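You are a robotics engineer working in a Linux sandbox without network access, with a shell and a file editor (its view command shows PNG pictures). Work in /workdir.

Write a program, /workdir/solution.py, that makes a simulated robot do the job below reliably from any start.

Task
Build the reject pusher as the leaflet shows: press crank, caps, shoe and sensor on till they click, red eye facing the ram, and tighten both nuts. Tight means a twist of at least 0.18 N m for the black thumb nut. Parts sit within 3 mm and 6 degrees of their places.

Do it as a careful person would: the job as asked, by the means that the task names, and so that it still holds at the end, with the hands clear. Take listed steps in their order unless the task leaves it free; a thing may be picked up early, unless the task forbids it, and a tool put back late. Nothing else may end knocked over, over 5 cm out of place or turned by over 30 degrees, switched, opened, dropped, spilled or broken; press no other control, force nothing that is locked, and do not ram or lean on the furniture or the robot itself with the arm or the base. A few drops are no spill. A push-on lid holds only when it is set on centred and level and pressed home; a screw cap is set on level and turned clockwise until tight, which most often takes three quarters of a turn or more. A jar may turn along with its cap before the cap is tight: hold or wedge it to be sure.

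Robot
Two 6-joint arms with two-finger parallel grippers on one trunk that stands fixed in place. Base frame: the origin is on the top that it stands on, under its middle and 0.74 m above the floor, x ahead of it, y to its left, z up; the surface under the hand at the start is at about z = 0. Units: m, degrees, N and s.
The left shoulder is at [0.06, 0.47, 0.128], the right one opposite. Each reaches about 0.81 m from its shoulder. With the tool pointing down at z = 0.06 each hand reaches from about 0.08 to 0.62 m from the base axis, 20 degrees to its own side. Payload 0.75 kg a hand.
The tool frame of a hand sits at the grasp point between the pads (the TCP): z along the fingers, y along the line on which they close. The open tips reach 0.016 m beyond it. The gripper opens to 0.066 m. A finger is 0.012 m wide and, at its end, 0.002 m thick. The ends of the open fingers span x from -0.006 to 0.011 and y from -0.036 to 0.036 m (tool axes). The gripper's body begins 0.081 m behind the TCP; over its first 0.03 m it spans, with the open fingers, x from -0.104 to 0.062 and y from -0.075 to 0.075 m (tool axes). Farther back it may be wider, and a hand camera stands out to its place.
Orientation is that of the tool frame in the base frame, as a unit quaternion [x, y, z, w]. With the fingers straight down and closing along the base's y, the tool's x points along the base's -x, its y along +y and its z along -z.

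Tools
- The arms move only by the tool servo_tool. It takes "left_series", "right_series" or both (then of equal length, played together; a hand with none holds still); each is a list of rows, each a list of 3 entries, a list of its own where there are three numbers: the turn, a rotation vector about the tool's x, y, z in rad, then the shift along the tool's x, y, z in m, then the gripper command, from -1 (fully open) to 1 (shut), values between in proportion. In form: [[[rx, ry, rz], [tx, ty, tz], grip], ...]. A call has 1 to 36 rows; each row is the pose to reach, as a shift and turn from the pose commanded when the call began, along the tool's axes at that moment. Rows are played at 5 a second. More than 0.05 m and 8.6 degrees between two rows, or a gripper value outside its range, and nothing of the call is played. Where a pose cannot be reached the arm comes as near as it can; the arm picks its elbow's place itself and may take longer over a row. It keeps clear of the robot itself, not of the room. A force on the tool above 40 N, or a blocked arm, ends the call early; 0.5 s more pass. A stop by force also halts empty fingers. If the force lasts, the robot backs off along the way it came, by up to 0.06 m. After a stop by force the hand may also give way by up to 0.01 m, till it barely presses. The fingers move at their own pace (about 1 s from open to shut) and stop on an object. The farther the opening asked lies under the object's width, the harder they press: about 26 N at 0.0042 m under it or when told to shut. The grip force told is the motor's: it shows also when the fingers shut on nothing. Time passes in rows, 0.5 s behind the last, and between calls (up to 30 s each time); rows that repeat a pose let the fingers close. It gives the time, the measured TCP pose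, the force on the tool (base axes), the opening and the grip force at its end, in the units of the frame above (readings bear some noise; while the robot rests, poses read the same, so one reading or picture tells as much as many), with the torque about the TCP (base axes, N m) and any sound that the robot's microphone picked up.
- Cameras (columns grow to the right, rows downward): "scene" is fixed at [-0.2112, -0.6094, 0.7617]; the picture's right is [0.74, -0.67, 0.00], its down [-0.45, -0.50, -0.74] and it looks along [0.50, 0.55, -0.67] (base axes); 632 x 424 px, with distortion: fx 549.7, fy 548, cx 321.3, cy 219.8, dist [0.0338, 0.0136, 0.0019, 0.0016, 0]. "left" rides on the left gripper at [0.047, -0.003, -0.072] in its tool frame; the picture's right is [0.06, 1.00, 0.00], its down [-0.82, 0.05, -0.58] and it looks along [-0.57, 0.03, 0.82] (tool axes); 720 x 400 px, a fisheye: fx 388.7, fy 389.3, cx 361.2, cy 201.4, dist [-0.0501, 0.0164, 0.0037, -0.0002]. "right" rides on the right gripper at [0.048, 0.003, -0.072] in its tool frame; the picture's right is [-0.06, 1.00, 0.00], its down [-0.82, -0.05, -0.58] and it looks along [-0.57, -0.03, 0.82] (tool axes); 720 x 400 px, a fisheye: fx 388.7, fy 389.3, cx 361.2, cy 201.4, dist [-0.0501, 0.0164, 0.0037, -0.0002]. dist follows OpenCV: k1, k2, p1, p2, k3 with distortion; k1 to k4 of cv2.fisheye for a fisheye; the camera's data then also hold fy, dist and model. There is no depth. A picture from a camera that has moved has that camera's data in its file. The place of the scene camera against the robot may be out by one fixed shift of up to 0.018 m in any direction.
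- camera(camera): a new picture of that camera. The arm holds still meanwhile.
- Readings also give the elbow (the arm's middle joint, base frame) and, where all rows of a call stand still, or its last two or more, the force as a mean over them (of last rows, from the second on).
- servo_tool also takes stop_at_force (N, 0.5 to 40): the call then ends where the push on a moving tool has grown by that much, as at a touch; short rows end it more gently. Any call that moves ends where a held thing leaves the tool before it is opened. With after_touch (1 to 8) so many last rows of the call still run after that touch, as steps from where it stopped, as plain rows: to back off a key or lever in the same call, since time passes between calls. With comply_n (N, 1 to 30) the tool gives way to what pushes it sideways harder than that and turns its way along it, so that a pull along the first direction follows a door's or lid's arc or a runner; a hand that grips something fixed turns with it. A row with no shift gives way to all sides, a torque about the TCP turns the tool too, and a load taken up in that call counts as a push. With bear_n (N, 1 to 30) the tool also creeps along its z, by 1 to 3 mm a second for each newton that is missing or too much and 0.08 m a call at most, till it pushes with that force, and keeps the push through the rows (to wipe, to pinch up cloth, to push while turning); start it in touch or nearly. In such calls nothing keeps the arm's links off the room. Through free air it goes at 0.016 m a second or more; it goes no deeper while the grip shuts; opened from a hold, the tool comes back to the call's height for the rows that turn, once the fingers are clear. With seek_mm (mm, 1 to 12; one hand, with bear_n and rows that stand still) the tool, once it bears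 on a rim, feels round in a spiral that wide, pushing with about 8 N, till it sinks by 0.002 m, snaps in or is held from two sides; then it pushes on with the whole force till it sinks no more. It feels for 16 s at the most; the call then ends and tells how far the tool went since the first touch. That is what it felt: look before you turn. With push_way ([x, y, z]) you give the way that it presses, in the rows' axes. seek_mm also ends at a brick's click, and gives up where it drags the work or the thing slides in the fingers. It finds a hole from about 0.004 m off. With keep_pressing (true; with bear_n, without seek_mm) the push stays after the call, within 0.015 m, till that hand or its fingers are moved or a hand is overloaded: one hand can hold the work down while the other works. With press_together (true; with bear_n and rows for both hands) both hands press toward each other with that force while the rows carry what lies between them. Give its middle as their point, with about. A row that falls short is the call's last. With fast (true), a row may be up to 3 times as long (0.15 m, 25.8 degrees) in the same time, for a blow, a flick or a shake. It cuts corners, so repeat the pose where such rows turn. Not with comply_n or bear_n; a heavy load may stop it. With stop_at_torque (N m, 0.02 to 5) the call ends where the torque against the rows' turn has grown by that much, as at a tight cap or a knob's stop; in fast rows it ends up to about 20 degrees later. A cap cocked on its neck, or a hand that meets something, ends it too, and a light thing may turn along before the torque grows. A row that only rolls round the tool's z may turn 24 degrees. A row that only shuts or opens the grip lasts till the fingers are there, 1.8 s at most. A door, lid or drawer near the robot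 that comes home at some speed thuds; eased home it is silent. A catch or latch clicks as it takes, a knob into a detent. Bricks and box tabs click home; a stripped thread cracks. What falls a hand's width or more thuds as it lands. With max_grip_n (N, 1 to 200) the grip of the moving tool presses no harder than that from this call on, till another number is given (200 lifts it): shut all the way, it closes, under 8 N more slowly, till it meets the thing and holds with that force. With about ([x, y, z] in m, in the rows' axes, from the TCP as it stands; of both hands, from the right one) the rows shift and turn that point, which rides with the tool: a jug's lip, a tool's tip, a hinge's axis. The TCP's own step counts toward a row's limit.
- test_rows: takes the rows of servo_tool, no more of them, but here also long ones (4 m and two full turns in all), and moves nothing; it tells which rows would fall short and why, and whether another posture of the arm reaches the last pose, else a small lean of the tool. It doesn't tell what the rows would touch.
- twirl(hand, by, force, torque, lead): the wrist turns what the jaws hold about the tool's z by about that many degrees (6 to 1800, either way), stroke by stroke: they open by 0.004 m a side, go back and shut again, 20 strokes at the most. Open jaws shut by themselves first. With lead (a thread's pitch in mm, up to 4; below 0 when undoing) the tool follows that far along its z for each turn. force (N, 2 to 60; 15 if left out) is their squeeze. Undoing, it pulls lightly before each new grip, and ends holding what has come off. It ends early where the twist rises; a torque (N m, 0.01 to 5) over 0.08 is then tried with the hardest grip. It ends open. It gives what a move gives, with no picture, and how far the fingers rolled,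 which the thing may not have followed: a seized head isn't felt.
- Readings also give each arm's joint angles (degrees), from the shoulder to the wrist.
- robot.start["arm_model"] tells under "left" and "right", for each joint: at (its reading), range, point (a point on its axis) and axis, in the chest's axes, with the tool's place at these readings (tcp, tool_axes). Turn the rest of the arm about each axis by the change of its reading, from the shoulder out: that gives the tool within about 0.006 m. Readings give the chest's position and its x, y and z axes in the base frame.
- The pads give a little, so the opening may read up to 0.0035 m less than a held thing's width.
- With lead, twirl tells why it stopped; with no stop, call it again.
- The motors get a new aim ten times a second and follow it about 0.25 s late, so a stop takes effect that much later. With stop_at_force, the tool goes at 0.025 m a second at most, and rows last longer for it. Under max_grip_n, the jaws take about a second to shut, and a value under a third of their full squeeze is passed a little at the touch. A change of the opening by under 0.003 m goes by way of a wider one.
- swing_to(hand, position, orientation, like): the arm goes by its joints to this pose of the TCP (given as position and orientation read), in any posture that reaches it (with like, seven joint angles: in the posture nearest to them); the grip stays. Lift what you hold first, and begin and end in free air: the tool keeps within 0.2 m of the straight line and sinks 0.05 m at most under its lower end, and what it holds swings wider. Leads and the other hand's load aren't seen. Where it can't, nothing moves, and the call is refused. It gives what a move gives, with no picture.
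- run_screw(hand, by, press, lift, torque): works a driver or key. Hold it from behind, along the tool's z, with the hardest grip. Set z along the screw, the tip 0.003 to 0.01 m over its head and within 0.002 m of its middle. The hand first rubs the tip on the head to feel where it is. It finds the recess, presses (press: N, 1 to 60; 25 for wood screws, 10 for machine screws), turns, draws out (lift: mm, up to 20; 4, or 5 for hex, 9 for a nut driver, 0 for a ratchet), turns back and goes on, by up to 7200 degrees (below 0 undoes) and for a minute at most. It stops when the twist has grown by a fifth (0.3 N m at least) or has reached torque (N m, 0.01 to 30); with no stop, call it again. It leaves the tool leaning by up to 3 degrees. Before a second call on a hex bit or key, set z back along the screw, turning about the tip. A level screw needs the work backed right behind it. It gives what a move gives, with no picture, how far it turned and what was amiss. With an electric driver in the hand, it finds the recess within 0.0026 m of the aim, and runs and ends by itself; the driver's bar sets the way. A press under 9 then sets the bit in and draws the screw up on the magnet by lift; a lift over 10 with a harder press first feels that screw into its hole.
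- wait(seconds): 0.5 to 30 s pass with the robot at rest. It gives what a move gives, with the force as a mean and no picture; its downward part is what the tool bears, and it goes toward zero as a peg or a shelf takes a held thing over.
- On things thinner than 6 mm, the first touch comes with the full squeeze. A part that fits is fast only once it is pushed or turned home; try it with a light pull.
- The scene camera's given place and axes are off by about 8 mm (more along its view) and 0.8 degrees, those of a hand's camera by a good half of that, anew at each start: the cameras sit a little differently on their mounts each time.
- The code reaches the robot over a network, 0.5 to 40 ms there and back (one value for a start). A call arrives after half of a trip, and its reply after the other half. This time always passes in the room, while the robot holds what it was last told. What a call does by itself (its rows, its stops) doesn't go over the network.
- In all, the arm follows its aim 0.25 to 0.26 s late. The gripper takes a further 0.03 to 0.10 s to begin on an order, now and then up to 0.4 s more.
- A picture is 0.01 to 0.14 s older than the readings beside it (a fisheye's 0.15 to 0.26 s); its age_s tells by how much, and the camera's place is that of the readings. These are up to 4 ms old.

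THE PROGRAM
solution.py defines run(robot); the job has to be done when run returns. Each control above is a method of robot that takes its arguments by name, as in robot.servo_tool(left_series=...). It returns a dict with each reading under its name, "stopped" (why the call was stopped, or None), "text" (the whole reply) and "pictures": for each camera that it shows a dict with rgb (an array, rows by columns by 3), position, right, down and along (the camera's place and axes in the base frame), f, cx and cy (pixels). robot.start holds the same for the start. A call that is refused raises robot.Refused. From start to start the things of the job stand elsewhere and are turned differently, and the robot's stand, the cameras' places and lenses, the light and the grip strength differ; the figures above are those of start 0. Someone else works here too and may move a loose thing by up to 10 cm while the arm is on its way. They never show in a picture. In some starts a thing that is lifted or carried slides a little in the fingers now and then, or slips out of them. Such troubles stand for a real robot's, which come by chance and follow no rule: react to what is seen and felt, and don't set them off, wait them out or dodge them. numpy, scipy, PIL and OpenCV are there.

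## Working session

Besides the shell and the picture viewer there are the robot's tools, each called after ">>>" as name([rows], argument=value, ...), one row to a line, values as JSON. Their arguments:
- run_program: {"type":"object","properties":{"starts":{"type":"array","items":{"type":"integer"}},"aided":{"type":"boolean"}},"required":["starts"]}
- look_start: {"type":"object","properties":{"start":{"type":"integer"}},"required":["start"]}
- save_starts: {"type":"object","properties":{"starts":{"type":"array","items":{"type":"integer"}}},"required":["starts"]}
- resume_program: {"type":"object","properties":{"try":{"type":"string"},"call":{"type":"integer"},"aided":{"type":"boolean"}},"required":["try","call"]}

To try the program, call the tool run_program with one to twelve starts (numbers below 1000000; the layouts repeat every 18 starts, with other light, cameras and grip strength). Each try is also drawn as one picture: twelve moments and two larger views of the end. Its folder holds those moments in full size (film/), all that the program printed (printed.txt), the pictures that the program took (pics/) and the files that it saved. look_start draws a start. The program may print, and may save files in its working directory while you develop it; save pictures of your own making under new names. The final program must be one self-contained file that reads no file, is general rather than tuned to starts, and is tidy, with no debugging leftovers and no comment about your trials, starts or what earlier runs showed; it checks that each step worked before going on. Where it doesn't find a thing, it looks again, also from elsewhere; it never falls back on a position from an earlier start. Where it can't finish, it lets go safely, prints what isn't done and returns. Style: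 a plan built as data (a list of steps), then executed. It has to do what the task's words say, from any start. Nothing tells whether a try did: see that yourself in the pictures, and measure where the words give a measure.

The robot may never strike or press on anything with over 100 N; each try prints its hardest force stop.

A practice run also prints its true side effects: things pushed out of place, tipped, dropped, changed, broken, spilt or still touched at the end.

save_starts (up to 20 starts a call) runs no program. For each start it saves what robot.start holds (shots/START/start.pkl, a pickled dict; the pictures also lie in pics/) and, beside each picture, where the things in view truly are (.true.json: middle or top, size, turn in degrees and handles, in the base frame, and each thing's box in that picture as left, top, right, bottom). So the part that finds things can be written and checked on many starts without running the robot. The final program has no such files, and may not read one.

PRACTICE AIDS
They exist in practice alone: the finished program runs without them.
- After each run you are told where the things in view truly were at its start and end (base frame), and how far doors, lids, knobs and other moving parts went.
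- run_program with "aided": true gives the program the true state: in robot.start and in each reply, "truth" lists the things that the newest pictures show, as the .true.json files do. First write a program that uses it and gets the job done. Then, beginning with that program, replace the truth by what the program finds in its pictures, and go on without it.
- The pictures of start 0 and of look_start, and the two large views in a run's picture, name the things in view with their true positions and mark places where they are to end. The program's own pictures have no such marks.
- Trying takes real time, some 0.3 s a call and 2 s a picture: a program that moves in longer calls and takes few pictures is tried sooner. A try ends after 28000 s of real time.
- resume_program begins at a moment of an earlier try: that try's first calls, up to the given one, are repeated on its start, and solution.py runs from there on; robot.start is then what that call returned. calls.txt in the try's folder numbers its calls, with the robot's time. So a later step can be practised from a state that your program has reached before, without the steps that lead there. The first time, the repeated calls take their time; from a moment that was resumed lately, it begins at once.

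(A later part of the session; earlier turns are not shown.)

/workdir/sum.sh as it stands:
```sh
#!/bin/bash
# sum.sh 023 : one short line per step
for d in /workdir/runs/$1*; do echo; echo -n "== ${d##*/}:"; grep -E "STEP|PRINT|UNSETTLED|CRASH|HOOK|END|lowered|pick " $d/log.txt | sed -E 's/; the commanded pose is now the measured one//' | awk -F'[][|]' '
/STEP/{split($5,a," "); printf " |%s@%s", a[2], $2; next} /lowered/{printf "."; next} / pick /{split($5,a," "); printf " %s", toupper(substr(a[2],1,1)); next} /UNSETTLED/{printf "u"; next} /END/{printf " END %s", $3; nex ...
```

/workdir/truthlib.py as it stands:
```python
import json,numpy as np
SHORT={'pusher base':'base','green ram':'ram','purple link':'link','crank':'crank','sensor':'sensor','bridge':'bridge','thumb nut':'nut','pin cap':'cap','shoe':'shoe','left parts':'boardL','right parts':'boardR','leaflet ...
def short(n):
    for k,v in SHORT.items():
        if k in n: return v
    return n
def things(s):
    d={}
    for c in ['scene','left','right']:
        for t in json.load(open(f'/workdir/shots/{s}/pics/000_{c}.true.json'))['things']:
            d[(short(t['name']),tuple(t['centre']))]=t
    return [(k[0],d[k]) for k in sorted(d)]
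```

>>> run_program(starts=[54,55,56,57,58,60,61,62,63,66])

```text
start 54: the program ran to its end; ended at 1272 s after 889 calls; force stops 0; side effects: none; picture: runs/028_start54/film.png
truly, at the start (base frame, m): pusher base with its motor middle [0.269, 0.033, 0.034], turned -88.0 degrees; green ram middle [0.109, 0.065, 0.018], turned 118.0 degrees; purple link middle [0.304, 0.274, 0.019], turned -90.0 degrees; white bridge middle [0.117, -0.091, 0.005], turned -14.0 degrees; pink crank disc middle [0.116, 0.207, 0.014], turned -122.0 degrees; yellow pin cap middle [0.163, -0.266, 0.007], turned -100.0 degrees; yellow pin cap middle [0.182, -0.311, 0.015], turned -156.0 degrees; black thumb nut middle [0.44, -0.316, 0.008], turned 43.0 degrees; black thumb nut middle [0.333, -0.421, 0.008], turned -17.0 degrees; pink pusher shoe middle [0.355, -0.284, 0.017], turned 80.0 degrees; blue sensor middle [0.461, 0.298, 0.016], turned 47.0 degrees; leaflet middle [0.528, -0.041, 0.133], turned -82.0 degrees; right parts board of the reject pusher middle [0.263, -0.246, 0.004], turned -90.0 degrees; left parts board of the reject pusher middle [0.264, 0.322, 0.008], turned -90.0 degrees
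truly, at the end (base frame, m): pusher base with its motor middle [0.267, 0.032, 0.034], turned -88.0 degrees; green ram middle [0.269, -0.024, 0.046], turned -88.0 degrees; purple link middle [0.276, 0.069, 0.052], turned -102.0 degrees; white bridge middle [0.27, -0.029, 0.053], turned -88.0 degrees; pink crank disc middle [0.265, 0.107, 0.05], turned -88.0 degrees; yellow pin cap middle [0.283, 0.108, 0.063], turned 179.0 degrees; yellow pin cap middle [0.268, 0.031, 0.063], turned -13.0 degrees; black thumb nut middle [0.3, -0.029, 0.066], turned 129.0 degrees; black thumb nut middle [0.238, -0.031, 0.066], turned -3.0 degrees; pink pusher shoe middle [0.271, -0.085, 0.058], turned -89.0 degrees; blue sensor middle [0.308, 0.053, 0.034], turned -89.0 degrees; left parts board of the reject pusher middle [0.264, 0.322, 0.008], turned -90.0 degrees; right parts board of the reject pusher middle [0.263, -0.246, 0.004], turned -90.0 degrees; leaflet middle [0.528, -0.041, 0.133], turned -82.0 degrees

start 55: the program ran to its end; ended at 1394 s after 987 calls; force stops 0; side effects: none; picture: runs/028_start55/film.png
truly, at the start (base frame, m): pusher base with its motor middle [0.226, -0.003, 0.034], turned -87.0 degrees; green ram middle [0.118, 0.27, 0.023], turned 128.0 degrees; purple link middle [0.277, 0.243, 0.019], turned -98.0 degrees; white bridge middle [0.352, 0.022, 0.005], turned 143.0 degrees; pink crank disc middle [0.364, 0.269, 0.014], turned -120.0 degrees; yellow pin cap middle [0.175, -0.19, 0.015], turned 40.0 degrees; yellow pin cap middle [0.267, -0.414, 0.007], turned 20.0 degrees; black thumb nut middle [0.317, -0.414, 0.012], turned 5.0 degrees; black thumb nut middle [0.371, -0.215, 0.008], turned 83.0 degrees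; pink pusher shoe middle [0.188, -0.367, 0.018], turned 134.0 degrees; blue sensor middle [0.229, 0.341, 0.024], turned -61.0 degrees; leaflet middle [0.539, -0.084, 0.133], turned -97.0 degrees; left parts board of the reject pusher middle [0.243, 0.295, 0.008], turned -98.0 degrees; right parts board of the reject pusher middle [0.252, -0.29, 0.004], turned -94.0 degrees
truly, at the end (base frame, m): pusher base with its motor middle [0.225, -0.004, 0.034], turned -87.0 degrees; green ram middle [0.228, -0.061, 0.046], turned -87.0 degrees; purple link middle [0.233, 0.033, 0.052], turned -100.0 degrees; white bridge middle [0.229, -0.065, 0.053], turned 93.0 degrees; pink crank disc middle [0.221, 0.071, 0.05], turned -87.0 degrees; yellow pin cap middle [0.239, 0.072, 0.063], turned -81.0 degrees; yellow pin cap middle [0.225, -0.006, 0.063], turned 28.0 degrees; black thumb nut middle [0.197, -0.067, 0.066], turned -52.0 degrees; black thumb nut middle [0.259, -0.064, 0.066], turned 115.0 degrees; pink pusher shoe middle [0.232, -0.122, 0.058], turned -87.0 degrees; blue sensor middle [0.265, 0.018, 0.034], turned -87.0 degrees; right parts board of the reject pusher middle [0.252, -0.29, 0.004], turned -94.0 degrees; left parts board of the reject pusher middle [0.243, 0.296, 0.008], turned -98.0 degrees; leaflet middle [0.539, -0.084, 0.133], turned -97.0 degrees

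start 56: the program ran to its end; ended at 1580 s after 1216 calls; force stops 0; side effects: none; picture: runs/028_start56/film.png
truly, at the start (base frame, m): pusher base with its motor middle [0.255, 0.02, 0.034], turned -87.0 degrees; green ram middle [0.389, 0.311, 0.018], turned -82.0 degrees; purple link middle [0.303, 0.266, 0.019], turned -90.0 degrees; white bridge middle [0.335, -0.419, 0.005], turned -104.0 degrees; pink crank disc middle [0.283, 0.493, 0.014], turned 100.0 degrees; yellow pin cap middle [0.15, -0.085, 0.007], turned -80.0 degrees; yellow pin cap middle [0.035, -0.248, 0.007], turned 33.0 degrees; black thumb nut middle [0.232, -0.409, 0.008], turned 28.0 degrees; black thumb nut middle [0.357, -0.093, 0.008], turned 80.0 degrees; pink pusher shoe middle [0.216, -0.286, 0.018], turned 27.0 degrees; blue sensor middle [0.257, 0.249, 0.024], turned 55.0 degrees; leaflet middle [0.517, 0.013, 0.133], turned -91.0 degrees; left parts board of the reject pusher middle [0.263, 0.314, 0.008], turned -90.0 degrees; right parts board of the reject pusher middle [0.263, -0.246, 0.004], turned -90.0 degrees
truly, at the end (base frame, m): pusher base with its motor middle [0.254, 0.019, 0.034], turned -88.0 degrees; green ram middle [0.256, -0.039, 0.046], turned -88.0 degrees; purple link middle [0.261, 0.055, 0.052], turned -101.0 degrees; white bridge middle [0.256, -0.044, 0.053], turned -88.0 degrees; pink crank disc middle [0.251, 0.094, 0.05], turned -88.0 degrees; yellow pin cap middle [0.269, 0.094, 0.063], turned 110.0 degrees; yellow pin cap middle [0.254, 0.016, 0.063], turned 9.0 degrees; black thumb nut middle [0.225, -0.044, 0.066], turned 24.0 degrees; black thumb nut middle [0.287, -0.042, 0.066], turned 83.0 degrees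; pink pusher shoe middle [0.258, -0.1, 0.058], turned -88.0 degrees; blue sensor middle [0.294, 0.04, 0.034], turned -88.0 degrees; left parts board of the reject pusher middle [0.263, 0.314, 0.008], turned -90.0 degrees; right parts board of the reject pusher middle [0.263, -0.246, 0.004], turned -90.0 degrees; leaflet middle [0.517, 0.013, 0.133], turned -91.0 degrees

start 57: the program ran to its end; ended at 1218 s after 1347 calls; force stops 0; side effects: none; picture: runs/028_start57/film.png
truly, at the start (base frame, m): pusher base with its motor middle [0.213, -0.016, 0.034], turned -90.0 degrees; green ram middle [0.085, 0.203, 0.024], turned -169.0 degrees; purple link middle [0.235, 0.222, 0.019], turned -98.0 degrees; white bridge middle [0.413, -0.346, 0.005], turned -142.0 degrees; pink crank disc middle [0.176, 0.333, 0.022], turned -86.0 degrees; yellow pin cap middle [0.074, -0.316, 0.007], turned 95.0 degrees; yellow pin cap middle [0.163, -0.343, 0.015], turned 83.0 degrees; black thumb nut middle [0.307, -0.188, 0.011], turned 156.0 degrees; black thumb nut middle [0.08, -0.269, 0.008], turned 114.0 degrees; pink pusher shoe middle [0.219, -0.21, 0.018], turned 50.0 degrees; blue sensor middle [0.199, 0.205, 0.024], turned -107.0 degrees; leaflet middle [0.479, 0.066, 0.133], turned -78.0 degrees; left parts board of the reject pusher middle [0.202, 0.275, 0.008], turned -98.0 degrees; right parts board of the reject pusher middle [0.223, -0.301, 0.004], turned -90.0 degrees
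truly, at the end (base frame, m): pusher base with its motor middle [0.213, -0.016, 0.034], turned -90.0 degrees; green ram middle [0.213, -0.074, 0.046], turned -90.0 degrees; purple link middle [0.222, 0.02, 0.052], turned -103.0 degrees; white bridge middle [0.213, -0.078, 0.053], turned -90.0 degrees; pink crank disc middle [0.213, 0.059, 0.05], turned -91.0 degrees; yellow pin cap middle [0.231, 0.059, 0.063], turned -123.0 degrees; yellow pin cap middle [0.213, -0.019, 0.063], turned 74.0 degrees; black thumb nut middle [0.244, -0.078, 0.066], turned -28.0 degrees; black thumb nut middle [0.182, -0.078, 0.066], turned 48.0 degrees; pink pusher shoe middle [0.213, -0.135, 0.058], turned -90.0 degrees; blue sensor middle [0.254, 0.004, 0.034], turned -90.0 degrees; right parts board of the reject pusher middle [0.223, -0.301, 0.004], turned -90.0 degrees; left parts board of the reject pusher middle [0.202, 0.275, 0.008], turned -98.0 degrees; leaflet middle [0.479, 0.066, 0.133], turned -78.0 degrees

start 58: the program ran to its end; ended at 1313 s after 851 calls; force stops 0; side effects: none; picture: runs/028_start58/film.png
truly, at the start (base frame, m): pusher base with its motor middle [0.232, -0.021, 0.034], turned -94.0 degrees; green ram middle [0.372, 0.266, 0.018], turned -43.0 degrees; purple link middle [0.253, 0.216, 0.019], turned -90.0 degrees; white bridge middle [0.149, -0.229, 0.013], turned -152.0 degrees; pink crank disc middle [0.257, 0.434, 0.014], turned -107.0 degrees; yellow pin cap middle [0.286, -0.459, 0.007], turned -33.0 degrees; yellow pin cap middle [0.024, -0.216, 0.007], turned 120.0 degrees; black thumb nut middle [0.106, -0.001, 0.008], turned -117.0 degrees; black thumb nut middle [0.387, -0.389, 0.008], turned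 -100.0 degrees; pink pusher shoe middle [-0.006, -0.149, 0.01], turned -178.0 degrees; blue sensor middle [0.196, 0.293, 0.024], turned 94.0 degrees; leaflet middle [0.474, -0.086, 0.133], turned -108.0 degrees; left parts board of the reject pusher middle [0.213, 0.264, 0.008], turned -90.0 degrees; right parts board of the reject pusher middle [0.207, -0.288, 0.004], turned -89.0 degrees
truly, at the end (base frame, m): pusher base with its motor middle [0.232, -0.021, 0.034], turned -94.0 degrees; green ram middle [0.228, -0.08, 0.046], turned -94.0 degrees; purple link middle [0.243, 0.014, 0.052], turned -107.0 degrees; white bridge middle [0.228, -0.082, 0.053], turned 86.0 degrees; pink crank disc middle [0.237, 0.054, 0.05], turned -94.0 degrees; yellow pin cap middle [0.232, -0.025, 0.063], turned 37.0 degrees; yellow pin cap middle [0.255, 0.053, 0.063], turned -169.0 degrees; black thumb nut middle [0.259, -0.085, 0.066], turned -61.0 degrees; black thumb nut middle [0.197, -0.081, 0.066], turned -88.0 degrees; pink pusher shoe middle [0.223, -0.141, 0.058], turned -94.0 degrees; blue sensor middle [0.274, -0.004, 0.034], turned -94.0 degrees; right parts board of the reject pusher middle [0.207, -0.288, 0.004], turned -89.0 degrees; left parts board of the reject pusher middle [0.213, 0.264, 0.008], turned -90.0 degrees; leaflet middle [0.474, -0.086, 0.133], turned -108.0 degrees

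start 60: the program ran to its end; ended at 1374 s after 999 calls; force stops 0; side effects: none; picture: runs/028_start60/film.png
truly, at the start (base frame, m): pusher base with its motor middle [0.303, 0.038, 0.034], turned -91.0 degrees; green ram middle [0.375, 0.4, 0.023], turned -119.0 degrees; purple link middle [0.303, 0.266, 0.019], turned -90.0 degrees; white bridge middle [0.294, -0.205, 0.013], turned -8.0 degrees; pink crank disc middle [0.264, 0.465, 0.014], turned -116.0 degrees; yellow pin cap middle [0.326, -0.329, 0.015], turned 179.0 degrees; yellow pin cap middle [0.22, -0.401, 0.007], turned -20.0 degrees; black thumb nut middle [0.259, -0.34, 0.016], turned -149.0 degrees; black thumb nut middle [0.17, -0.011, 0.008], turned 53.0 degrees; pink pusher shoe middle [0.393, -0.236, 0.01], turned 144.0 degrees; blue sensor middle [0.379, 0.223, 0.01], turned -12.0 degrees; left parts board of the reject pusher middle [0.263, 0.314, 0.008], turned -90.0 degrees; leaflet middle [0.55, 0.038, 0.133], turned -80.0 degrees; right parts board of the reject pusher middle [0.248, -0.24, 0.004], turned -82.0 degrees
truly, at the end (base frame, m): pusher base with its motor middle [0.302, 0.037, 0.034], turned -91.0 degrees; green ram middle [0.302, -0.02, 0.046], turned -91.0 degrees; purple link middle [0.312, 0.073, 0.052], turned -104.0 degrees; white bridge middle [0.302, -0.025, 0.053], turned -90.0 degrees; pink crank disc middle [0.303, 0.112, 0.05], turned -90.0 degrees; yellow pin cap middle [0.321, 0.112, 0.063], turned -119.0 degrees; yellow pin cap middle [0.303, 0.035, 0.063], turned 156.0 degrees; black thumb nut middle [0.271, -0.024, 0.066], turned -160.0 degrees; black thumb nut middle [0.333, -0.025, 0.066], turned 48.0 degrees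; pink pusher shoe middle [0.301, -0.081, 0.058], turned -91.0 degrees; blue sensor middle [0.344, 0.057, 0.034], turned -90.0 degrees; left parts board of the reject pusher middle [0.263, 0.314, 0.008], turned -90.0 degrees; right parts board of the reject pusher middle [0.249, -0.24, 0.004], turned -82.0 degrees; leaflet middle [0.55, 0.038, 0.133], turned -80.0 degrees

start 61: the program ran to its end; ended at 1219 s after 814 calls; force stops 0; side effects: none; picture: runs/028_start61/film.png
truly, at the start (base frame, m): pusher base with its motor middle [0.212, -0.011, 0.034], turned -90.0 degrees; green ram middle [0.114, 0.194, 0.025], turned 6.0 degrees; purple link middle [0.244, 0.227, 0.019], turned -78.0 degrees; white bridge middle [0.245, -0.286, 0.013], turned -98.0 degrees; pink crank disc middle [0.131, 0.28, 0.022], turned 93.0 degrees; yellow pin cap middle [0.33, -0.299, 0.007], turned 92.0 degrees; yellow pin cap middle [0.284, -0.386, 0.015], turned -92.0 degrees; black thumb nut middle [0.321, -0.146, 0.008], turned -25.0 degrees; black thumb nut middle [0.136, -0.238, 0.016], turned -38.0 degrees; pink pusher shoe middle [0.087, -0.121, 0.01], turned 33.0 degrees; blue sensor middle [0.378, 0.285, 0.016], turned -51.0 degrees; leaflet middle [0.466, -0.094, 0.133], turned -93.0 degrees; left parts board of the reject pusher middle [0.195, 0.266, 0.008], turned -78.0 degrees; right parts board of the reject pusher middle [0.208, -0.288, 0.004], turned -87.0 degrees
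truly, at the end (base frame, m): pusher base with its motor middle [0.211, -0.013, 0.034], turned -91.0 degrees; green ram middle [0.21, -0.071, 0.046], turned -91.0 degrees; purple link middle [0.22, 0.023, 0.052], turned -104.0 degrees; white bridge middle [0.211, -0.075, 0.053], turned -90.0 degrees; pink crank disc middle [0.212, 0.062, 0.05], turned -91.0 degrees; yellow pin cap middle [0.23, 0.062, 0.063], turned -90.0 degrees; yellow pin cap middle [0.211, -0.016, 0.063], turned -32.0 degrees; black thumb nut middle [0.241, -0.075, 0.066], turned 18.0 degrees; black thumb nut middle [0.179, -0.074, 0.066], turned -99.0 degrees; pink pusher shoe middle [0.209, -0.132, 0.058], turned -91.0 degrees; blue sensor middle [0.252, 0.007, 0.034], turned -91.0 degrees; right parts board of the reject pusher middle [0.208, -0.288, 0.004], turned -87.0 degrees; left parts board of the reject pusher middle [0.195, 0.266, 0.008], turned -78.0 degrees; leaflet middle [0.466, -0.094, 0.133], turned -93.0 degrees

start 62: the program ran to its end; ended at 1259 s after 675 calls; force stops 0; side effects: none; picture: runs/028_start62/film.png
truly, at the start (base frame, m): pusher base with its motor middle [0.263, -0.016, 0.034], turned -90.0 degrees; green ram middle [0.161, 0.203, 0.018], turned -90.0 degrees; purple link middle [0.303, 0.216, 0.019], turned -90.0 degrees; white bridge middle [0.415, -0.321, 0.005], turned -36.0 degrees; pink crank disc middle [0.356, 0.39, 0.019], turned -169.0 degrees; yellow pin cap middle [0.277, -0.316, 0.015], turned -59.0 degrees; yellow pin cap middle [0.179, -0.256, 0.015], turned 156.0 degrees; black thumb nut middle [0.359, -0.158, 0.008], turned -72.0 degrees; black thumb nut middle [0.227, -0.196, 0.016], turned 133.0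 degrees; pink pusher shoe middle [0.231, -0.264, 0.018], turned 89.0 degrees; blue sensor middle [0.21, 0.285, 0.024], turned -166.0 degrees; leaflet middle [0.517, -0.012, 0.133], turned -91.0 degrees; left parts board of the reject pusher middle [0.263, 0.264, 0.008], turned -90.0 degrees; right parts board of the reject pusher middle [0.263, -0.296, 0.004], turned -90.0 degrees
truly, at the end (base frame, m): pusher base with its motor middle [0.262, -0.018, 0.034], turned -91.0 degrees; green ram middle [0.262, -0.075, 0.046], turned -90.0 degrees; purple link middle [0.271, 0.018, 0.052], turned -103.0 degrees; white bridge middle [0.262, -0.079, 0.053], turned 90.0 degrees; pink crank disc middle [0.263, 0.057, 0.05], turned -91.0 degrees; yellow pin cap middle [0.262, -0.02, 0.063], turned -27.0 degrees; yellow pin cap middle [0.281, 0.057, 0.063], turned 54.0 degrees; black thumb nut middle [0.293, -0.08, 0.066], turned -28.0 degrees; black thumb nut middle [0.231, -0.079, 0.066], turned 99.0 degrees; pink pusher shoe middle [0.261, -0.136, 0.058], turned -91.0 degrees; blue sensor middle [0.303, 0.002, 0.034], turned -90.0 degrees; right parts board of the reject pusher middle [0.263, -0.296, 0.004], turned -90.0 degrees; left parts board of the reject pusher middle [0.263, 0.264, 0.008], turned -90.0 degrees; leaflet middle [0.517, -0.012, 0.133], turned -91.0 degrees

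start 63: the program ran to its end; ended at 1466 s after 1119 calls; force stops 0; side effects: none; picture: runs/028_start63/film.png
truly, at the start (base frame, m): pusher base with its motor middle [0.236, 0.034, 0.034], turned 34.0 degrees; green ram middle [0.133, 0.302, 0.023], turned 160.0 degrees; purple link middle [0.303, 0.266, 0.019], turned -90.0 degrees; white bridge middle [0.171, -0.338, 0.012], turned 2.0 degrees; pink crank disc middle [0.436, 0.299, 0.014], turned -84.0 degrees; yellow pin cap middle [0.252, -0.348, 0.009], turned 171.0 degrees; yellow pin cap middle [0.298, -0.387, 0.007], turned -128.0 degrees; black thumb nut middle [0.437, -0.305, 0.008], turned -49.0 degrees; black thumb nut middle [0.224, -0.412, 0.008], turned 8.0 degrees; pink pusher shoe middle [0.141, -0.208, 0.014], turned 141.0 degrees; blue sensor middle [0.179, 0.392, 0.024], turned -113.0 degrees; leaflet middle [0.54, -0.044, 0.133], turned -79.0 degrees; right parts board of the reject pusher middle [0.25, -0.231, 0.004], turned -96.0 degrees; left parts board of the reject pusher middle [0.263, 0.314, 0.008], turned -90.0 degrees
truly, at the end (base frame, m): pusher base with its motor middle [0.236, 0.035, 0.034], turned 34.0 degrees; green ram middle [0.284, 0.068, 0.046], turned 35.0 degrees; purple link middle [0.201, 0.022, 0.052], turned 22.0 degrees; white bridge middle [0.288, 0.07, 0.053], turned -146.0 degrees; pink crank disc middle [0.173, -0.007, 0.05], turned 33.0 degrees; yellow pin cap middle [0.163, 0.008, 0.063], turned 104.0 degrees; yellow pin cap middle [0.239, 0.037, 0.063], turned -20.0 degrees; black thumb nut middle [0.27, 0.095, 0.066], turned -97.0 degrees; black thumb nut middle [0.304, 0.044, 0.066], turned -158.0 degrees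; pink pusher shoe middle [0.335, 0.102, 0.058], turned 34.0 degrees; blue sensor middle [0.196, 0.057, 0.034], turned 34.0 degrees; left parts board of the reject pusher middle [0.263, 0.314, 0.008], turned -90.0 degrees; right parts board of the reject pusher middle [0.25, -0.231, 0.004], turned -96.0 degrees; leaflet middle [0.54, -0.044, 0.133], turned -79.0 degrees

start 66: the program ran to its end; ended at 1596 s after 1390 calls; force stops 0; side effects: none; picture: runs/028_start66/film.png
truly, at the start (base frame, m): pusher base with its motor middle [0.224, 0.031, 0.034], turned 28.0 degrees; green ram middle [0.326, 0.489, 0.018], turned 5.0 degrees; purple link middle [0.303, 0.266, 0.019], turned -90.0 degrees; white bridge middle [0.17, -0.375, 0.005], turned -88.0 degrees; pink crank disc middle [0.172, 0.311, 0.021], turned 83.0 degrees; yellow pin cap middle [0.174, -0.119, 0.007], turned 68.0 degrees; yellow pin cap middle [0.192, -0.316, 0.015], turned -55.0 degrees; black thumb nut middle [0.242, -0.236, 0.016], turned -63.0 degrees; black thumb nut middle [0.134, -0.285, 0.008], turned 79.0 degrees; pink pusher shoe middle [0.345, -0.181, 0.018], turned 172.0 degrees; blue sensor middle [0.393, 0.367, 0.016], turned 88.0 degrees; leaflet middle [0.547, 0.104, 0.133], turned -105.0 degrees; left parts board of the reject pusher middle [0.263, 0.314, 0.008], turned -90.0 degrees; right parts board of the reject pusher middle [0.263, -0.246, 0.004], turned -90.0 degrees
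truly, at the end (base frame, m): pusher base with its motor middle [0.223, 0.033, 0.034], turned 29.0 degrees; green ram middle [0.274, 0.062, 0.046], turned 29.0 degrees; purple link middle [0.188, 0.024, 0.052], turned 16.0 degrees; white bridge middle [0.277, 0.064, 0.053], turned -151.0 degrees; pink crank disc middle [0.158, -0.003, 0.05], turned 26.0 degrees; yellow pin cap middle [0.15, 0.013, 0.063], turned 20.0 degrees; yellow pin cap middle [0.227, 0.035, 0.063], turned 15.0 degrees; black thumb nut middle [0.262, 0.091, 0.066], turned -83.0 degrees; black thumb nut middle [0.292, 0.037, 0.066], turned -49.0 degrees; pink pusher shoe middle [0.328, 0.092, 0.058], turned 29.0 degrees; blue sensor middle [0.186, 0.06, 0.034], turned 29.0 degrees; left parts board of the reject pusher middle [0.263, 0.314, 0.008], turned -90.0 degrees; right parts board of the reject pusher middle [0.262, -0.248, 0.004], turned -89.0 degrees; leaflet middle [0.547, 0.104, 0.133], turned -105.0 degrees
```

```bash
cd /workdir && ./sum.sh 028
```

```text
== 028_start54: |survey@0 |sensor@70 L. |crank@103 L. |ram@142 R. |bridge@199 R. |first@238 R... |second@397 R. |link@525 L. |crank@582 R. |ram@635 R. |shoe@854 R. END 1272s
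== 028_start55: |survey@0 |sensor@70 L. |crank@145 L. |ram@179 L. |bridge@288 R. |first@329 R... |second@466 R. R. R. |link@636 L. |crank@690 R. |ram@729 R. |shoe@867 R. R. END 1394s
== 028_start56: |survey@0 |sensor@70 L. |crank@107 L. |ram@269 L
      !![286 p57] PRINT ram: it cannot be made out in the hand 
      !![287 p57] PRINT ram: stopped in row 2 (left hand): the held thing left the tool  L. |bridge@411 R. |first@451 R... |second@611 R. R..... |link@996 L. |crank@1049 L. |ram@1089 R. |shoe@1176 R. END 1580s
== 028_start57: |survey@0 |sensor@70 L. |crank@107 L. |ram@343 L. |bridge@393 R. |first@432 R. |second@553 R. |link@825 L. |crank@878 R. |ram@1068 R. |shoe@1307 R. END 1218s
== 028_start58: |survey@0 |sensor@71 L. |crank@114 L. |ram@272 L. |bridge@326 R. |first@367 R... |second@517 R... |link@656 L. |crank@711 R. |ram@749 R. |shoe@792 R... END 1313s
== 028_start60: |survey@0 |sensor@70 L. L. L. |crank@165 L. |ram@300 L. |bridge@356 R. |first@397 R. |second@524 R. |link@657 L. |crank@714 R. |ram@756 R. |shoe@963 R. END 1374s
== 028_start61: |survey@0 |sensor@70 L. |crank@108 L. |ram@303 L. |bridge@362 R. |first@399 R... |second@530 R. |link@643 L. |crank@700 R. |ram@738 R. |shoe@780 R. END 1220s
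== 028_start62: |survey@0 |sensor@71 L. |crank@108 L. |ram@141 L. R. |bridge@219 R. |first@258 R... |second@394 R. |link@513 L. |crank@562 R. |ram@603 R. |shoe@638 R. END 1259s
== 028_start63: |survey@0 |sensor@70 L. |crank@138 L. |ram@169 L. |bridge@285 R. |first@377 R. L..... |second@556 R. L... |link@922 L. |crank@969 R. L.. |ram@1041 R. |shoe@1077 R. END 1466s
== 028_start66: |survey@0 |sensor@70 L. |crank@105 L. |ram@309 L. |bridge@387 R
      !![430 p71] PRINT bridge: it cannot be made out in the hand 
      !![431 p71] PRINT bridge: stopped in row 1 (right hand): the held thing left the tool  R. |first@583 R. L. |second@720 R. L... |link@1066 L. |crank@1116 R. |ram@1151 R. |shoe@1349 R. END 1596s
```

```bash
cd /workdir && cat nuts.py | head -30; cat lg.sh; python nuts.py 028 2>&1 | tail -24; ls runs/028_start56 | head -30
```

```text
import glob,re,sys,numpy as np
for d in sorted(sum([glob.glob('runs/'+p) for p in sys.argv[1].split(',')],[])):
    S=[]
    for l in open(d+'/log.txt'):
        if m:=re.search(r'roll (\d+) to (\S+) .*\] (\S+) (\S+)$',l): S.append([float(x) for x in m.groups()])
        if 'SEAT' in l and 'nut' in l:
            S=np.array(S); s=S[S[:,0]<14]; free=s[:-7,2]
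            print(d[5:].replace('start',''),f'tot {S[:,0].sum()/360:.2f} n{len(s)} base {np.median(free) if len(free) else -1:.2f}±{free.std() if len(free) else 0:.2f}',' '.join(f'{a:.0f}:{t*100:.0f}' for a,_,t,g in s[-8:]),f'gap {s[-1,3]*1000:.1f}'); S=[]
#!/bin/bash
# lg.sh run from to [grep -v pattern]
awk -F'[][|]' -v a=$2 -v b=$3 '$2>=a && $2<=b' /workdir/runs/$1/log.txt | grep -vE "head pan|every row is|would fall short" | grep -vE "${4:-@@@}" | sed -E 's/ +/ /g; s/\|[0-9]+s//; s/\[ /[/g; s/; the commanded pose is now the measured one//' | cut -c1-170
calls.txt
film
film.png
log.pkl
log.txt
mot.pkl
pics
printed.txt
solution.py
state_0.pkl
state_1049.pkl
state_107.pkl
state_1089.pkl
state_1176.pkl
state_269.pkl
state_411.pkl
state_451.pkl
state_611.pkl
state_70.pkl
state_996.pkl
```

View /workdir/runs/028_start66/film.png

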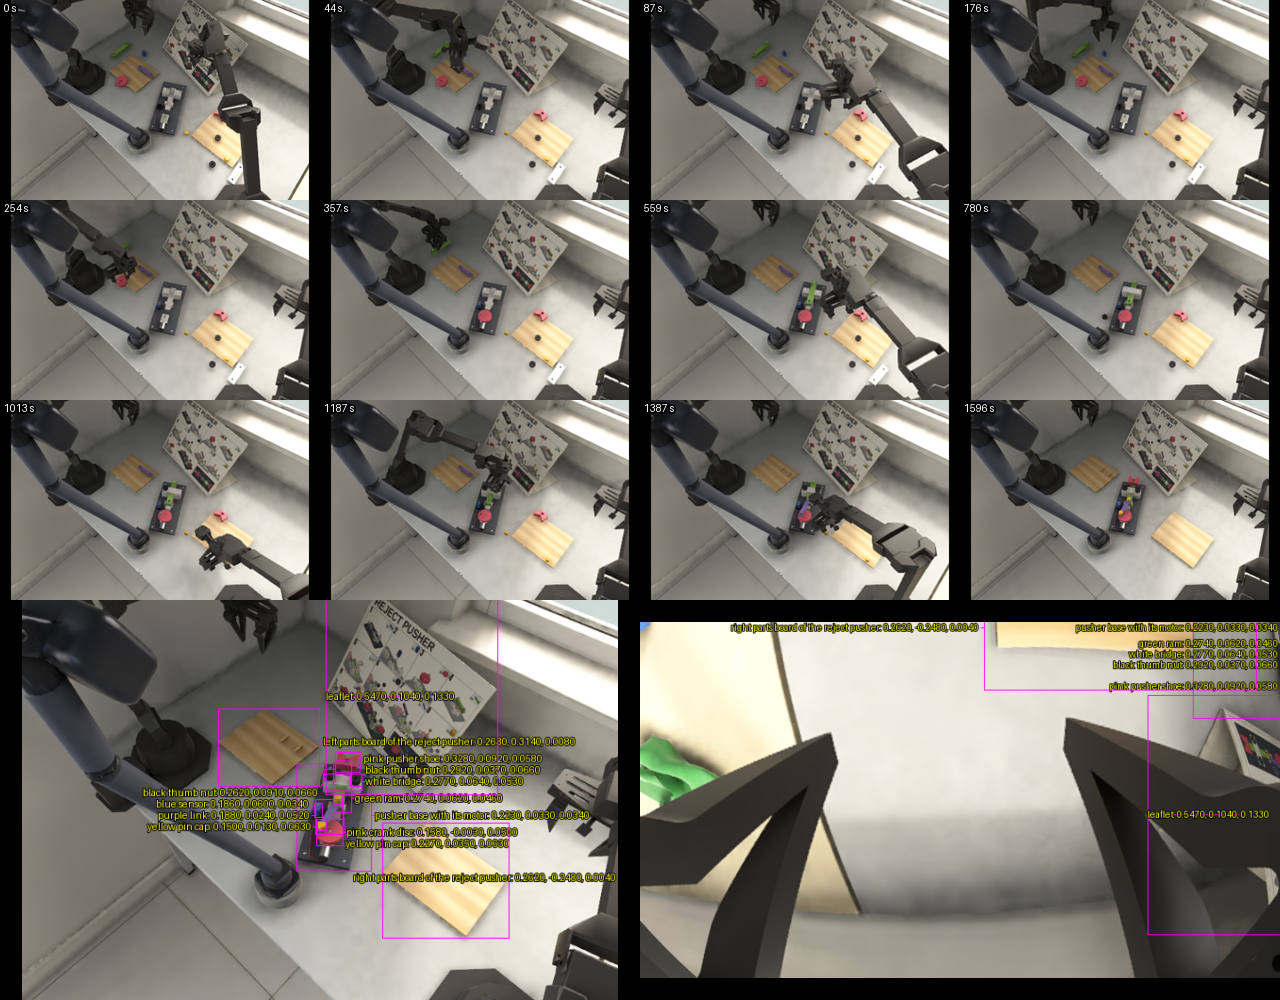

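```bash
cd /workdir && python nuts.py '028*' 2>&1 | tail -24; grep -h SEAT runs/028_start66/log.txt | cut -c1-130
```

```text
028_54 tot 6.19 n25 base 0.07±0.04 13:-1 13:7 13:15 9:21 6:22 5:31 4:33 4:35 gap 23.6
028_54 tot 6.18 n24 base 0.04±0.02 13:5 13:12 9:8 12:10 11:13 9:28 4:32 4:37 gap 23.4
028_55 tot 6.20 n26 base 0.08±0.04 12:1 13:3 13:9 12:23 4:27 4:32 4:33 4:37 gap 23.0
028_55 tot 6.19 n25 base 0.08±0.04 13:6 13:2 13:8 12:13 10:26 4:38 4:29 4:43 gap 23.0
028_56 tot 6.16 n25 base 0.10±0.03 12:7 13:6 13:19 8:21 7:20 7:31 4:38 4:40 gap 22.9
028_56 tot 6.22 n27 base 0.09±0.03 13:11 12:13 11:12 12:26 4:26 4:27 4:32 4:40 gap 23.2
028_57 tot 6.11 n23 base 0.10±0.04 13:5 13:-1 13:12 11:14 10:23 6:29 4:34 4:42 gap 23.0
028_57 tot 6.16 n24 base 0.11±0.03 13:11 12:11 12:2 13:6 13:14 11:33 4:34 4:32 gap 23.0
028_58 tot 6.19 n25 base 0.09±0.03 12:4 13:9 13:20 7:30 4:8 13:15 10:42 4:44 gap 23.2
028_58 tot 6.16 n25 base 0.07±0.04 13:8 12:6 13:20 6:16 8:22 5:29 4:34 4:47 gap 23.0
028_60 tot 6.13 n23 base 0.03±0.03 11:3 13:1 13:2 13:17 6:26 4:24 4:29 4:37 gap 23.0
028_60 tot 6.22 n27 base 0.02±0.04 13:6 11:8 10:12 8:15 7:21 4:31 4:32 4:32 gap 23.4
028_61 tot 6.11 n23 base 0.07±0.03 12:11 11:13 10:9 12:17 8:15 9:31 4:27 4:39 gap 23.1
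028_61 tot 6.20 n26 base 0.09±0.03 11:9 13:8 13:10 12:16 9:22 6:29 4:34 4:38 gap 23.1
028_62 tot 6.09 n23 base 0.02±0.04 9:10 10:12 9:14 8:17 7:23 4:26 4:32 4:34 gap 23.0
028_62 tot 6.13 n24 base 0.02±0.04 12:-2 13:10 10:11 10:18 6:17 7:27 4:29 4:34 gap 23.0
028_63 tot 6.20 n27 base 0.10±0.04 11:15 10:13 11:23 6:18 8:31 4:28 4:36 4:40 gap 23.1
028_63 tot 6.12 n23 base 0.07±0.03 13:6 13:6 13:9 12:15 9:20 6:29 4:34 4:33 gap 23.0
028_66 tot 6.16 n24 base 0.07±0.04 13:1 13:3 13:7 13:15 9:19 7:35 4:32 4:43 gap 23.4
028_66 tot 6.19 n25 base 0.06±0.03 13:2 13:7 13:8 12:22 4:19 6:29 4:27 4:36 gap 23.4
[105|236s|p42]   SEAT sensor score 0.75 n198 [-0.7  0.  -0.4  0.  -0.3  0.4] clicked True
[309|312s|p53]   SEAT crank score 0.77 n471 [-0.   0.3 -2.2  0.2  0.2  0.8] clicked True
[387|417s|p65]   SEAT ram score 0.72 n674 [ 0.1 -0.2 -0.1 -0.1 -0.3  0.5] clicked False
[583|721s|p113]   SEAT bridge score 0.68 n567 [-0.  -0.4  0.3  0.1  0.8  0.1] clicked False
[720|966s|p136]   SEAT first nut score 0.70 n312 [-0.2  0.1  1.7 -0.2  0.4 -0.1] clicked False
[1066|1261s|p162]   SEAT second nut score 0.69 n312 [ 0.2  0.4  1.3 -0.2  0.4 -0. ] clicked False
[1116|1351s|p174]   SEAT link score 0.78 n529 [-1.3  0.2  0.   1.   0.3  0.6] clicked False
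[1151|1424s|p184]   SEAT crank cap score 0.72 n187 [ 0.5  0.  -0.1  0.8 -0.1 -0.4] clicked True
[1349|1510s|p194]   SEAT ram cap score 0.76 n186 [-0.5 -0.3  0.1 -0.1 -0.5 -0.4] clicked True
[1389|1591s|p205]   SEAT shoe score 0.80 n602 [-0.   0.3  0.2  0.6 -0.   0. ] clicked True
```

```bash
cd /workdir && ./lg.sh 028_start56 269 412 'refit' | head -40; echo; ./lg.sh 028_start66 387 440 'xxx' | head -30
```

```text
[269|p51] SEAT crank score 0.75 n466 [0.1 -0.2 -0. -0.1 0.3 0.7] clicked True
[269|p51] STEP ram cpu 97 rss 220 09:10:46
[275|p54] identify RAM 0.81 marks 0.91 tilt 0 yaw -82 [383.2 313.5 17.8] foot -0.2 3
[275|p54] pick left w24 open44 lean0 cost0.0 q [-21.2 10. 119.7 0. 50.3 -119.6] -> seat [-67.8 36.1 70.5 0.1 73.5 -161.3]
[286|p57] PRINT ram: it cannot be made out in the hand
[286|p57] free_hands
[287|p57] ~ stopped in row 2 (left hand): the held thing left the tool
[287|p57] PRINT ram: stopped in row 2 (left hand): the held thing left the tool
[287|p57] free_hands
[361|p89] stock RAM[389 318 18] BRIDGE[337 -419 6] NUT[354 -91 8] NUT[235 -410 5] LINK[298 267 20] CAP[148 -85 7] CAP[35 -250 5] SHOE[216 -287 14] 2 boards; base [-86.1 2
[367|p92] identify RAM 0.79 marks 0.94 tilt 0 yaw -88 [388.9 317.6 18.2] foot 0.2 3
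[367|p92] pick left w24 open44 lean0 cost0.0 q [-21. 11.4 117.4 0. 51.1 67.1] -> seat [-68. 37.3 68.3 0. 74.4 18.1]
[377|p95] held [0.1 -0.5 -0.5 -0.5 0.3 0.3] gap 0.0229 32.8
[386|p97] lower from [0.1 -0.2 24.5]
[393|p97] lowered; left [0.1 -0.7 2.6] F [2.4, -6.9, 10.1]
[411|p101] SEAT ram score 0.72 n830 [-0.9 0. -0.2 -0.2 0.5 0.5] clicked False
[411|p101] STEP bridge cpu 179 rss 227 09:15:31

[387|p65] refit BASE 0.71 n658 [-0.1 0.2 -0.1 -0.3 -0.2 -0.1]
[387|p65] refit BASE 0.70 n864 [-0.1 0.2 -0.2 -0.8 0.2 0.2]
[387|p65] SEAT ram score 0.72 n674 [0.1 -0.2 -0.1 -0.1 -0.3 0.5] clicked False
[387|p65] STEP bridge cpu 65 rss 219 09:11:53
[401|p68] identify BRIDGE 0.94 marks 0.97 tilt 0 yaw -88 [172.9 -374.4 4.8] foot -0.2 3
[419|p68] shied 14 left 4
[419|p68] pick right w30 open50 lean30 cost0.8 q [24.2 0. 142.3 11.9 66.2 14.6] -> seat [57.7 36.9 71.2 30.3 59.7 107.2]
[422|p69] refit BRIDGE 0.89 n186 [-0. -0. -0.1 -0. 0. 0. ]
[425|p70] refit BRIDGE 0.85 n199 [0. 0. 0.1 -0. 0.2 0.1]
[430|p71] refit BRIDGE 0.04 n99 [-0. 0. 0.1 0.8 -0.1 0.2]
[430|p71] PRINT bridge: it cannot be made out in the hand
[430|p71] free_hands
[431|p71] ~ stopped in row 1 (right hand): the held thing left the tool
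[431|p71] PRINT bridge: stopped in row 1 (right hand): the held thing left the tool
[431|p71] free_hands
```

```bash
cd /workdir && sed -n 426,434p runs/028_start66/calls.txt | cut -c1-260; sed -n 282,290p runs/028_start56/calls.txt | cut -c1-260; python rec.py 028_start66 '[70,71]' 200 2
```

```text
426 459.5 s servo_tool
427 460.7 s servo_tool
428 462.1 s servo_tool
429 463.6 s servo_tool
430 463.6 s camera
431 464.5 s servo_tool
432 465.4 s servo_tool
433 467.2 s servo_tool
434 467.2 s test_rows
282 347.4 s servo_tool
283 348.5 s servo_tool
284 349.9 s servo_tool
285 351.4 s servo_tool
286 351.4 s camera
287 352.2 s servo_tool
288 353.1 s servo_tool
289 354.8 s servo_tool
290 359.8 s servo_tool
```

View /workdir/v/a.png

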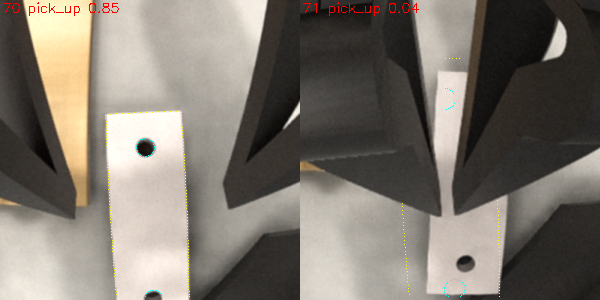

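```bash
cd /workdir && cat moved.py; cat src/30_models.py; cat sim.py
```

```text
# when did the base / boards / other things move (aided runs: truth; else my own base fits)
from rec import *
for d in sorted(sum([glob.glob('runs/'+p) for p in sys.argv[1].split(',')],[])):
    R=pickle.load(open(d+'/log.pkl','rb')); last={}; out=[]
    for i,r in enumerate(R):
        T=[(t['name'][:9],np.array(t['centre'][:2])) for t in r['truth'] or [] if any(k in t['name'] for k in('base','board','leaflet'))] if r['truth'] is not None else [('base',f[1][:2,3]) for f in r['fits'] if f[0]=='BASE' and f[2]>.36]
        for n,c in T:
            if n in last and norm(c-last[n][0])>(.0025 if r['truth'] is not None else .007): out.append(f"{n} {norm(c-last[n][0])*1000:.0f}mm calls {last[n][1]}-{r['call']} {r['tag']}")
            last[n]=c,r['call']
    print(d[5:],out)
# ---------------------------------------------------------------- drawings (mm)

def dee(x, radius, flat):
    return np.maximum(circle(x, 0, radius, 16), [-np.inf, -flat])


def pin(x, y, low, high):
    """A bright pin, whose lower half mirrors what it stands on."""
    outline = circle(x, y, 3.8, 24)
    return (Prism(outline, low, low + 7, 'mirror', foot=False, crown=False),
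            Prism(outline, low + 7, high, 'grey', foot=False, bevel=0.7))


def cheek(x0, x1, y0, y1, high):
    """A white block beside the ram, with a lead-in on its inner side."""
    outline = oblong(x0, x1, y0, y1)
    return (Prism(outline, 14, high - 2.5, 'white', crown=False),
            Prism(outline, high - 2.5, high, 'white', top=oblong(x0, x1, y0 + np.sign(y0) * 1.8, y1), foot=False))


BASE = Shape(
    Prism(oblong(-140, 140, -60, 60), 3.5, 14, 'plate', bevel=1),
    Prism(oblong(-27.6, 100.25, -12.35, 12.35), 14, 27.9, 'white'),
    Prism(oblong(-105.95, -60.15, -16, 16), 14, 35.2, 'steel', bevel=1.5),
    Prism(dee(-75, 3.85, 2.7), 35.2, 47.2, 'steel', foot=False),
    Prism(oblong(-33.2, -6.55, 30.9, 51.4), 14, 26.25, 'black', holes=(oblong(-30.2, -9.55, 33.9, 48.4),)),
    *[prism for side in (-1, 1) for prism in (
        *cheek(-7.85, 8.25, 12.7 * side, 20.1 * side, 39.1),
        *cheek(47.3, 77.45, 12.7 * side, 45.15 * side, 48.6),
        Prism(circle(62.45, 31.05 * side, 2.9, 16), 48.6, 66.7, 'steel', foot=False))],
    spacing=2.5)
ANY_TILT = [X * np.sin(tilt) + Z * np.cos(tilt) for tilt in np.linspace(0, np.pi, 7)]
SENSOR = Shape(Prism(oblong(-10, 10, -7, 7), 0, 31.9, 'blue', bevel=1),
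               spacing=1, rests=(Z, X, -X, Y, -Y, -Z),
               marks=(Mark((5, 0, 32.6), Z, (0.7, 3.6)), Mark((0, -7.5, 22), -Y, (2, 7))))
CRANK = Shape(Prism(circle(0, 0, 30, 128), 0, 12, 'pink', holes=(dee(0, 4.1, 2.6),)),
              *pin(0, 18, 12, 28),
              spacing=1.5, rests=(Z, -Y, unit(0.3 * Y - Z)), marks=(Mark((0, 18, 23), Z, (2, 9)),))
RAM = Shape(Prism(oblong(-67, 67, -12.05, 12.05), 0, 19.8, 'green', bevel=1.1),
            *pin(-55, 0, 20, 36),
            Prism(oblong(49.1, 59.1, -5, 5), 19.8, 35.9, 'green', bevel=1, foot=False),
            spacing=1.2, rests=(Z, Y, -Y), marks=(Mark((-55, 0, 35), Z, (2, 8), (25, 0, -15)),))
BRIDGE = Shape(Prism(oblong(-15.05, 15.05, -45, 45), 0, 10, 'white', bevel=0.5,
                     holes=(circle(0, -31, 3.5), circle(0, 31, 3.5))),
               spacing=1.2, rests=(Z, X), marks=(Mark((0, -31, 10), Z, (1.5, 7)), Mark((0, 31, 10), Z, (1.5, 7))))
NUT = Shape(Prism(circle(0, 0, 13, 12), 5.1, 15.2, 'black', holes=(circle(0, 0, 3.1, 12),)),
            Prism(circle(0, 0, 7.3, 12), 0, 5.1, 'steel', holes=(circle(0, 0, 3.1, 12),), crown=False),
            spacing=1, rests=ANY_TILT, marks=(Mark((0, 0, 0), -Z, (5.2, 10)),))
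LINK = Shape(Prism(oblong(-50, 50, -9, 9), 0, 8, 'purple', bevel=0.5,
                   holes=(circle(-40, 0, 4.5), circle(40, 0, 4.5))),
             spacing=1.2, rests=(Z, Y))
CAP = Shape(Prism(circle(0, 0, 9, 48), 0, 12.2, 'yellow', holes=(circle(0, 0, 4.1, 24),), crown=False),
            Prism(circle(0, 0, 9, 48), 11.9, 12.9, 'yellow', bevel=0.9, foot=False),
            spacing=1, rests=ANY_TILT, marks=(Mark((0, 0, 0), -Z, (2, 6.5)),))
SHOE_OUTLINE = np.array([(-19, -26), (19, -26), (19, -21), (4.15, 0), (19, 21), (19, 26), (-19, 26)])
SHOE = Shape(Prism(SHOE_OUTLINE, 0, 20, 'pink', holes=(oblong(-12.25, -1.75, -5.25, 5.25),),
                   pieces=(SHOE_OUTLINE[:4], SHOE_OUTLINE[3:], oblong(-19, 4.15, -26, 26))),
             spacing=1.2, rests=(Z, X, -X, Y))
BOARD = Shape(Prism(oblong(-105, 105, -85, 85), 0, 8, 'wood', foot=False), spacing=5)
MOTOR = Shape(Prism(oblong(-138, -105, -12.5, 12.5), 14, 38, 'steel'), spacing=4)
MAST = Shape(Prism(circle(0, 0, 52, 16), 0, 45, 'steel'), Prism(circle(0, 0, 42, 16), 45, 110, 'black'),
             Prism(circle(0, 0, 25, 16), 110, 400, 'blue'), spacing=15)
ARM_FOOT = Shape(Prism(circle(0, 0, 108, 16), 0, 6, 'black'), Prism(circle(0, 0, 94, 16), 6, 120, 'black'),
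                 Prism(circle(0, 0, 76, 16), 120, 160, 'black'), spacing=10)


def leaflet(width):
    sides = -width / 2, width / 2
    return Shape(Prism(oblong(-3, 193, *sides), 0, 270, 'white', top=oblong(122, 145, *sides)), spacing=10)


@cache
def fingers(gap):
    """The tapering ends of both fingers in the tool frame, at an opening in mm."""
    return Shape(*[Prism(oblong(-18.2, 17.7, side * (gap / 2 + 4.65), side * (gap / 2 + 23)), -30.8, 15.8, 'black',
                         top=oblong(-1.3, 8.7, side * gap / 2, side * (gap / 2 + 1.6)), foot=False)
                   for side in (-1, 1)], spacing=1.5)


@cache
def knuckles(gap):
    return Shape(*[Prism(oblong(-wide, wide, side * (gap / 2 + 4.65), side * (gap / 2 + 24)), low, high, 'black',
                         top=oblong(-slim, slim, side * (gap / 2 + 4.65), side * (gap / 2 + 24)))
                   for side in (-1, 1) for wide, slim, low, high in ((27, 20, -40, -30.8), (27, 27, -81, -40))],
                 spacing=6)


PALM = Shape(Prism(oblong(-27, 27, -75, 75), -111, -81, 'black'),
             Prism(oblong(27, 62, -12, 12), -90, -72, 'black', top=oblong(27, 52, -12, 12)),
             Prism(oblong(-108, -27, -28, 28), -140, -83, 'black', top=oblong(-100, -27, -28, 28)),
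             Prism(circle(0, 0, 62, 8), -250, -125, 'black'), spacing=12)


# offline check of the planner on the true layouts (tilted parts as identified in runs)
from dev import *
from truthlib import things
import os
SH=dict(sensor=SENSOR,crank=CRANK,ram=RAM,bridge=BRIDGE,nut=NUT,link=LINK,cap=CAP,shoe=SHOE)
def tpose(t): return shift([*t['centre'][:2],max(0,t['foot_top_z'][0])])@turn(Z*t['yaw']*DEG)
def teleport(self,path,free=True): self.joints=np.array(path[-1]); self.rows=getattr(self,'rows',0)+len(path)
Arm.follow=teleport; Arm.shies=lambda *a:False
def box_mid(sh,at): P=carry(at,sh.points); return (P.min(0)+P.max(0))/2
def seen(s):
    for f in glob.glob('runs/0[2-9]*/log.pkl')+glob.glob('runs/019*/log.pkl'):
        if int(re.findall(r'start(\d+)',f)[0])%18==s%18:
            for r in pickle.load(open(f,'rb')):
                if 'ident' in r and r['fits'][0][2]>.55: yield r['fits'][0][:2]
def bench_of(s,rng=None):
    b=Bench(Fake(pickle.load(open(f'shots/{s}/start.pkl','rb')))); T=things(s); T=T if len(T)==14 else things(s+18); S=list(seen(s))
    for n,t in T:
        at=tpose(t)
        if n=='base': b.base=at
        elif n=='leaflet': b.leaflet=[(leaflet(436),at@turn(Z*90*DEG)@shift([-.0965,0,0]))]
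        elif n.startswith('board'): b.boards.append(Loose(BOARD,at))
        else:
            sh=SH[n]; real=[a for k,a in S if k==n.upper() and norm(box_mid(sh,a)-t['centre'])<.015 and abs(between(a[:3,2],Z)/DEG-t['tilt'])<6]
            if real: at=shift(t['centre']-box_mid(sh,real[0]))@real[0]
            else:
                up=Z if t['tilt']<40 else carry(turn(X*t['tilt']*DEG*(-1 if n=='ram' else 1)),Z)
                at=sh.laid(up,t['yaw']*DEG,at[:3,3]+Z*(.008 if 0<t['tilt']<40 else 0))
            if rng: at=shift(rng.normal(0,[1.5,1.5,.7])*MM)@turned(at,rng.normal(0,1,3)*DEG*(1 if t['tilt'] else Z))
            b.loose.append(Loose(sh,at))
    for a in b.arms: a.joints=a.solve(a.home); a.reply=dict(a.reply)
    return b
def setgap(a,g): a.reply[a.side+'_gripper_width']=min(OPEN,g)
def tl(T): return round(between(T[:3,2],-Z)/DEG)
if __name__=='__main__':
  rng=np.random.default_rng(int(sys.argv[2])) if len(sys.argv)>2 else None
  for s in eval(sys.argv[1]):
    b=bench_of(s,rng); line=f'{s}:'; t0=time.time()
    for part in PARTS.values():
        goal=(b.base@part.seat)[:3,3]; item=min((i for i in b.loose if i.shape is part.shape),key=lambda i:norm(i.at[:3,3]-goal)); line+=' | '+part.name.split()[-1]
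        try:
          for k in range(4):
            mid=carry(item.at,part.shape.middle); a=b.nearest_arm(mid); V=viewpoints(a,b.room(),mid,.135+.6*part.shape.radius,3,0)
            for v in V: b.go(a,v)
            R=[unit(mid-(v@a.mount)[:3,3]) for v in V]; spread=max([between(p,q) for p in R for q in R],default=0)/DEG
            if spread<40: line+=f' (v{len(V)} {spread:.0f})'
            m=choose_move(b,part,item,())
            a=m.arm; line+=f' {a.side[0].upper()}'+(f'{tl(item.at@m.grip.at)}/{tl(m.target@m.grip.at)}' if m.grip.lean else '')+('' if m.seat is not None else f'w{m.grip.width*1000:.0f}>{m.target[:2,3]}t{180-tl(m.target)}')
            b.go(a,item.at@drawn_back(part.shape,m.grip,.025)); b.loose.remove(item); a.load=(part.shape,inverse(m.grip.at)); setgap(a,m.grip.width); a.joints=a.nearest(shift(.024*Z)@item.at@m.grip.at)
            b.go(a,shift(Z*(.022 if m.seat is None else max(CRUISE-part.seat[2,3],part.entry+.02)))@m.target@m.grip.at)
            a.load=None; a.joints=a.nearest(shift(Z*.03*(m.seat is not None))@m.target@drawn_back(part.shape,m.grip,.018)); setgap(a,OPEN)
            if m.seat is not None:
                mid=carry(m.target,part.shape.middle); V=viewpoints(a,b.room(),mid,.14+.6*part.shape.radius,2,0)
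                for v in V: b.go(a,v)
                R=[unit(mid-(v@a.mount)[:3,3]) for v in V]; spread=max([between(p,q) for p in R for q in R],default=0)/DEG
                if spread<35: line+=f' (m{len(V)} {spread:.0f})'
                break
            item=Loose(part.shape,part.shape.laid(Z,0,0*Z)); at=level(m.target,carry(m.target,part.shape.middle)); item.at=shift(-Z*carry(at,part.shape.points)[:,2].min())@at; b.loose.append(item)
        except Setback as e: line+=' ERR '+str(e); a.load=None; a.joints=a.solve(a.home)
        if item in b.loose: b.loose.remove(item)
        b.mounted+=(part.name,)
    print(re.sub(r' \| \w+ [LR](?= \||$)','',line),f'{time.time()-t0:.0f}s',sum(a.rows for a in b.arms)/5,flush=True)
```

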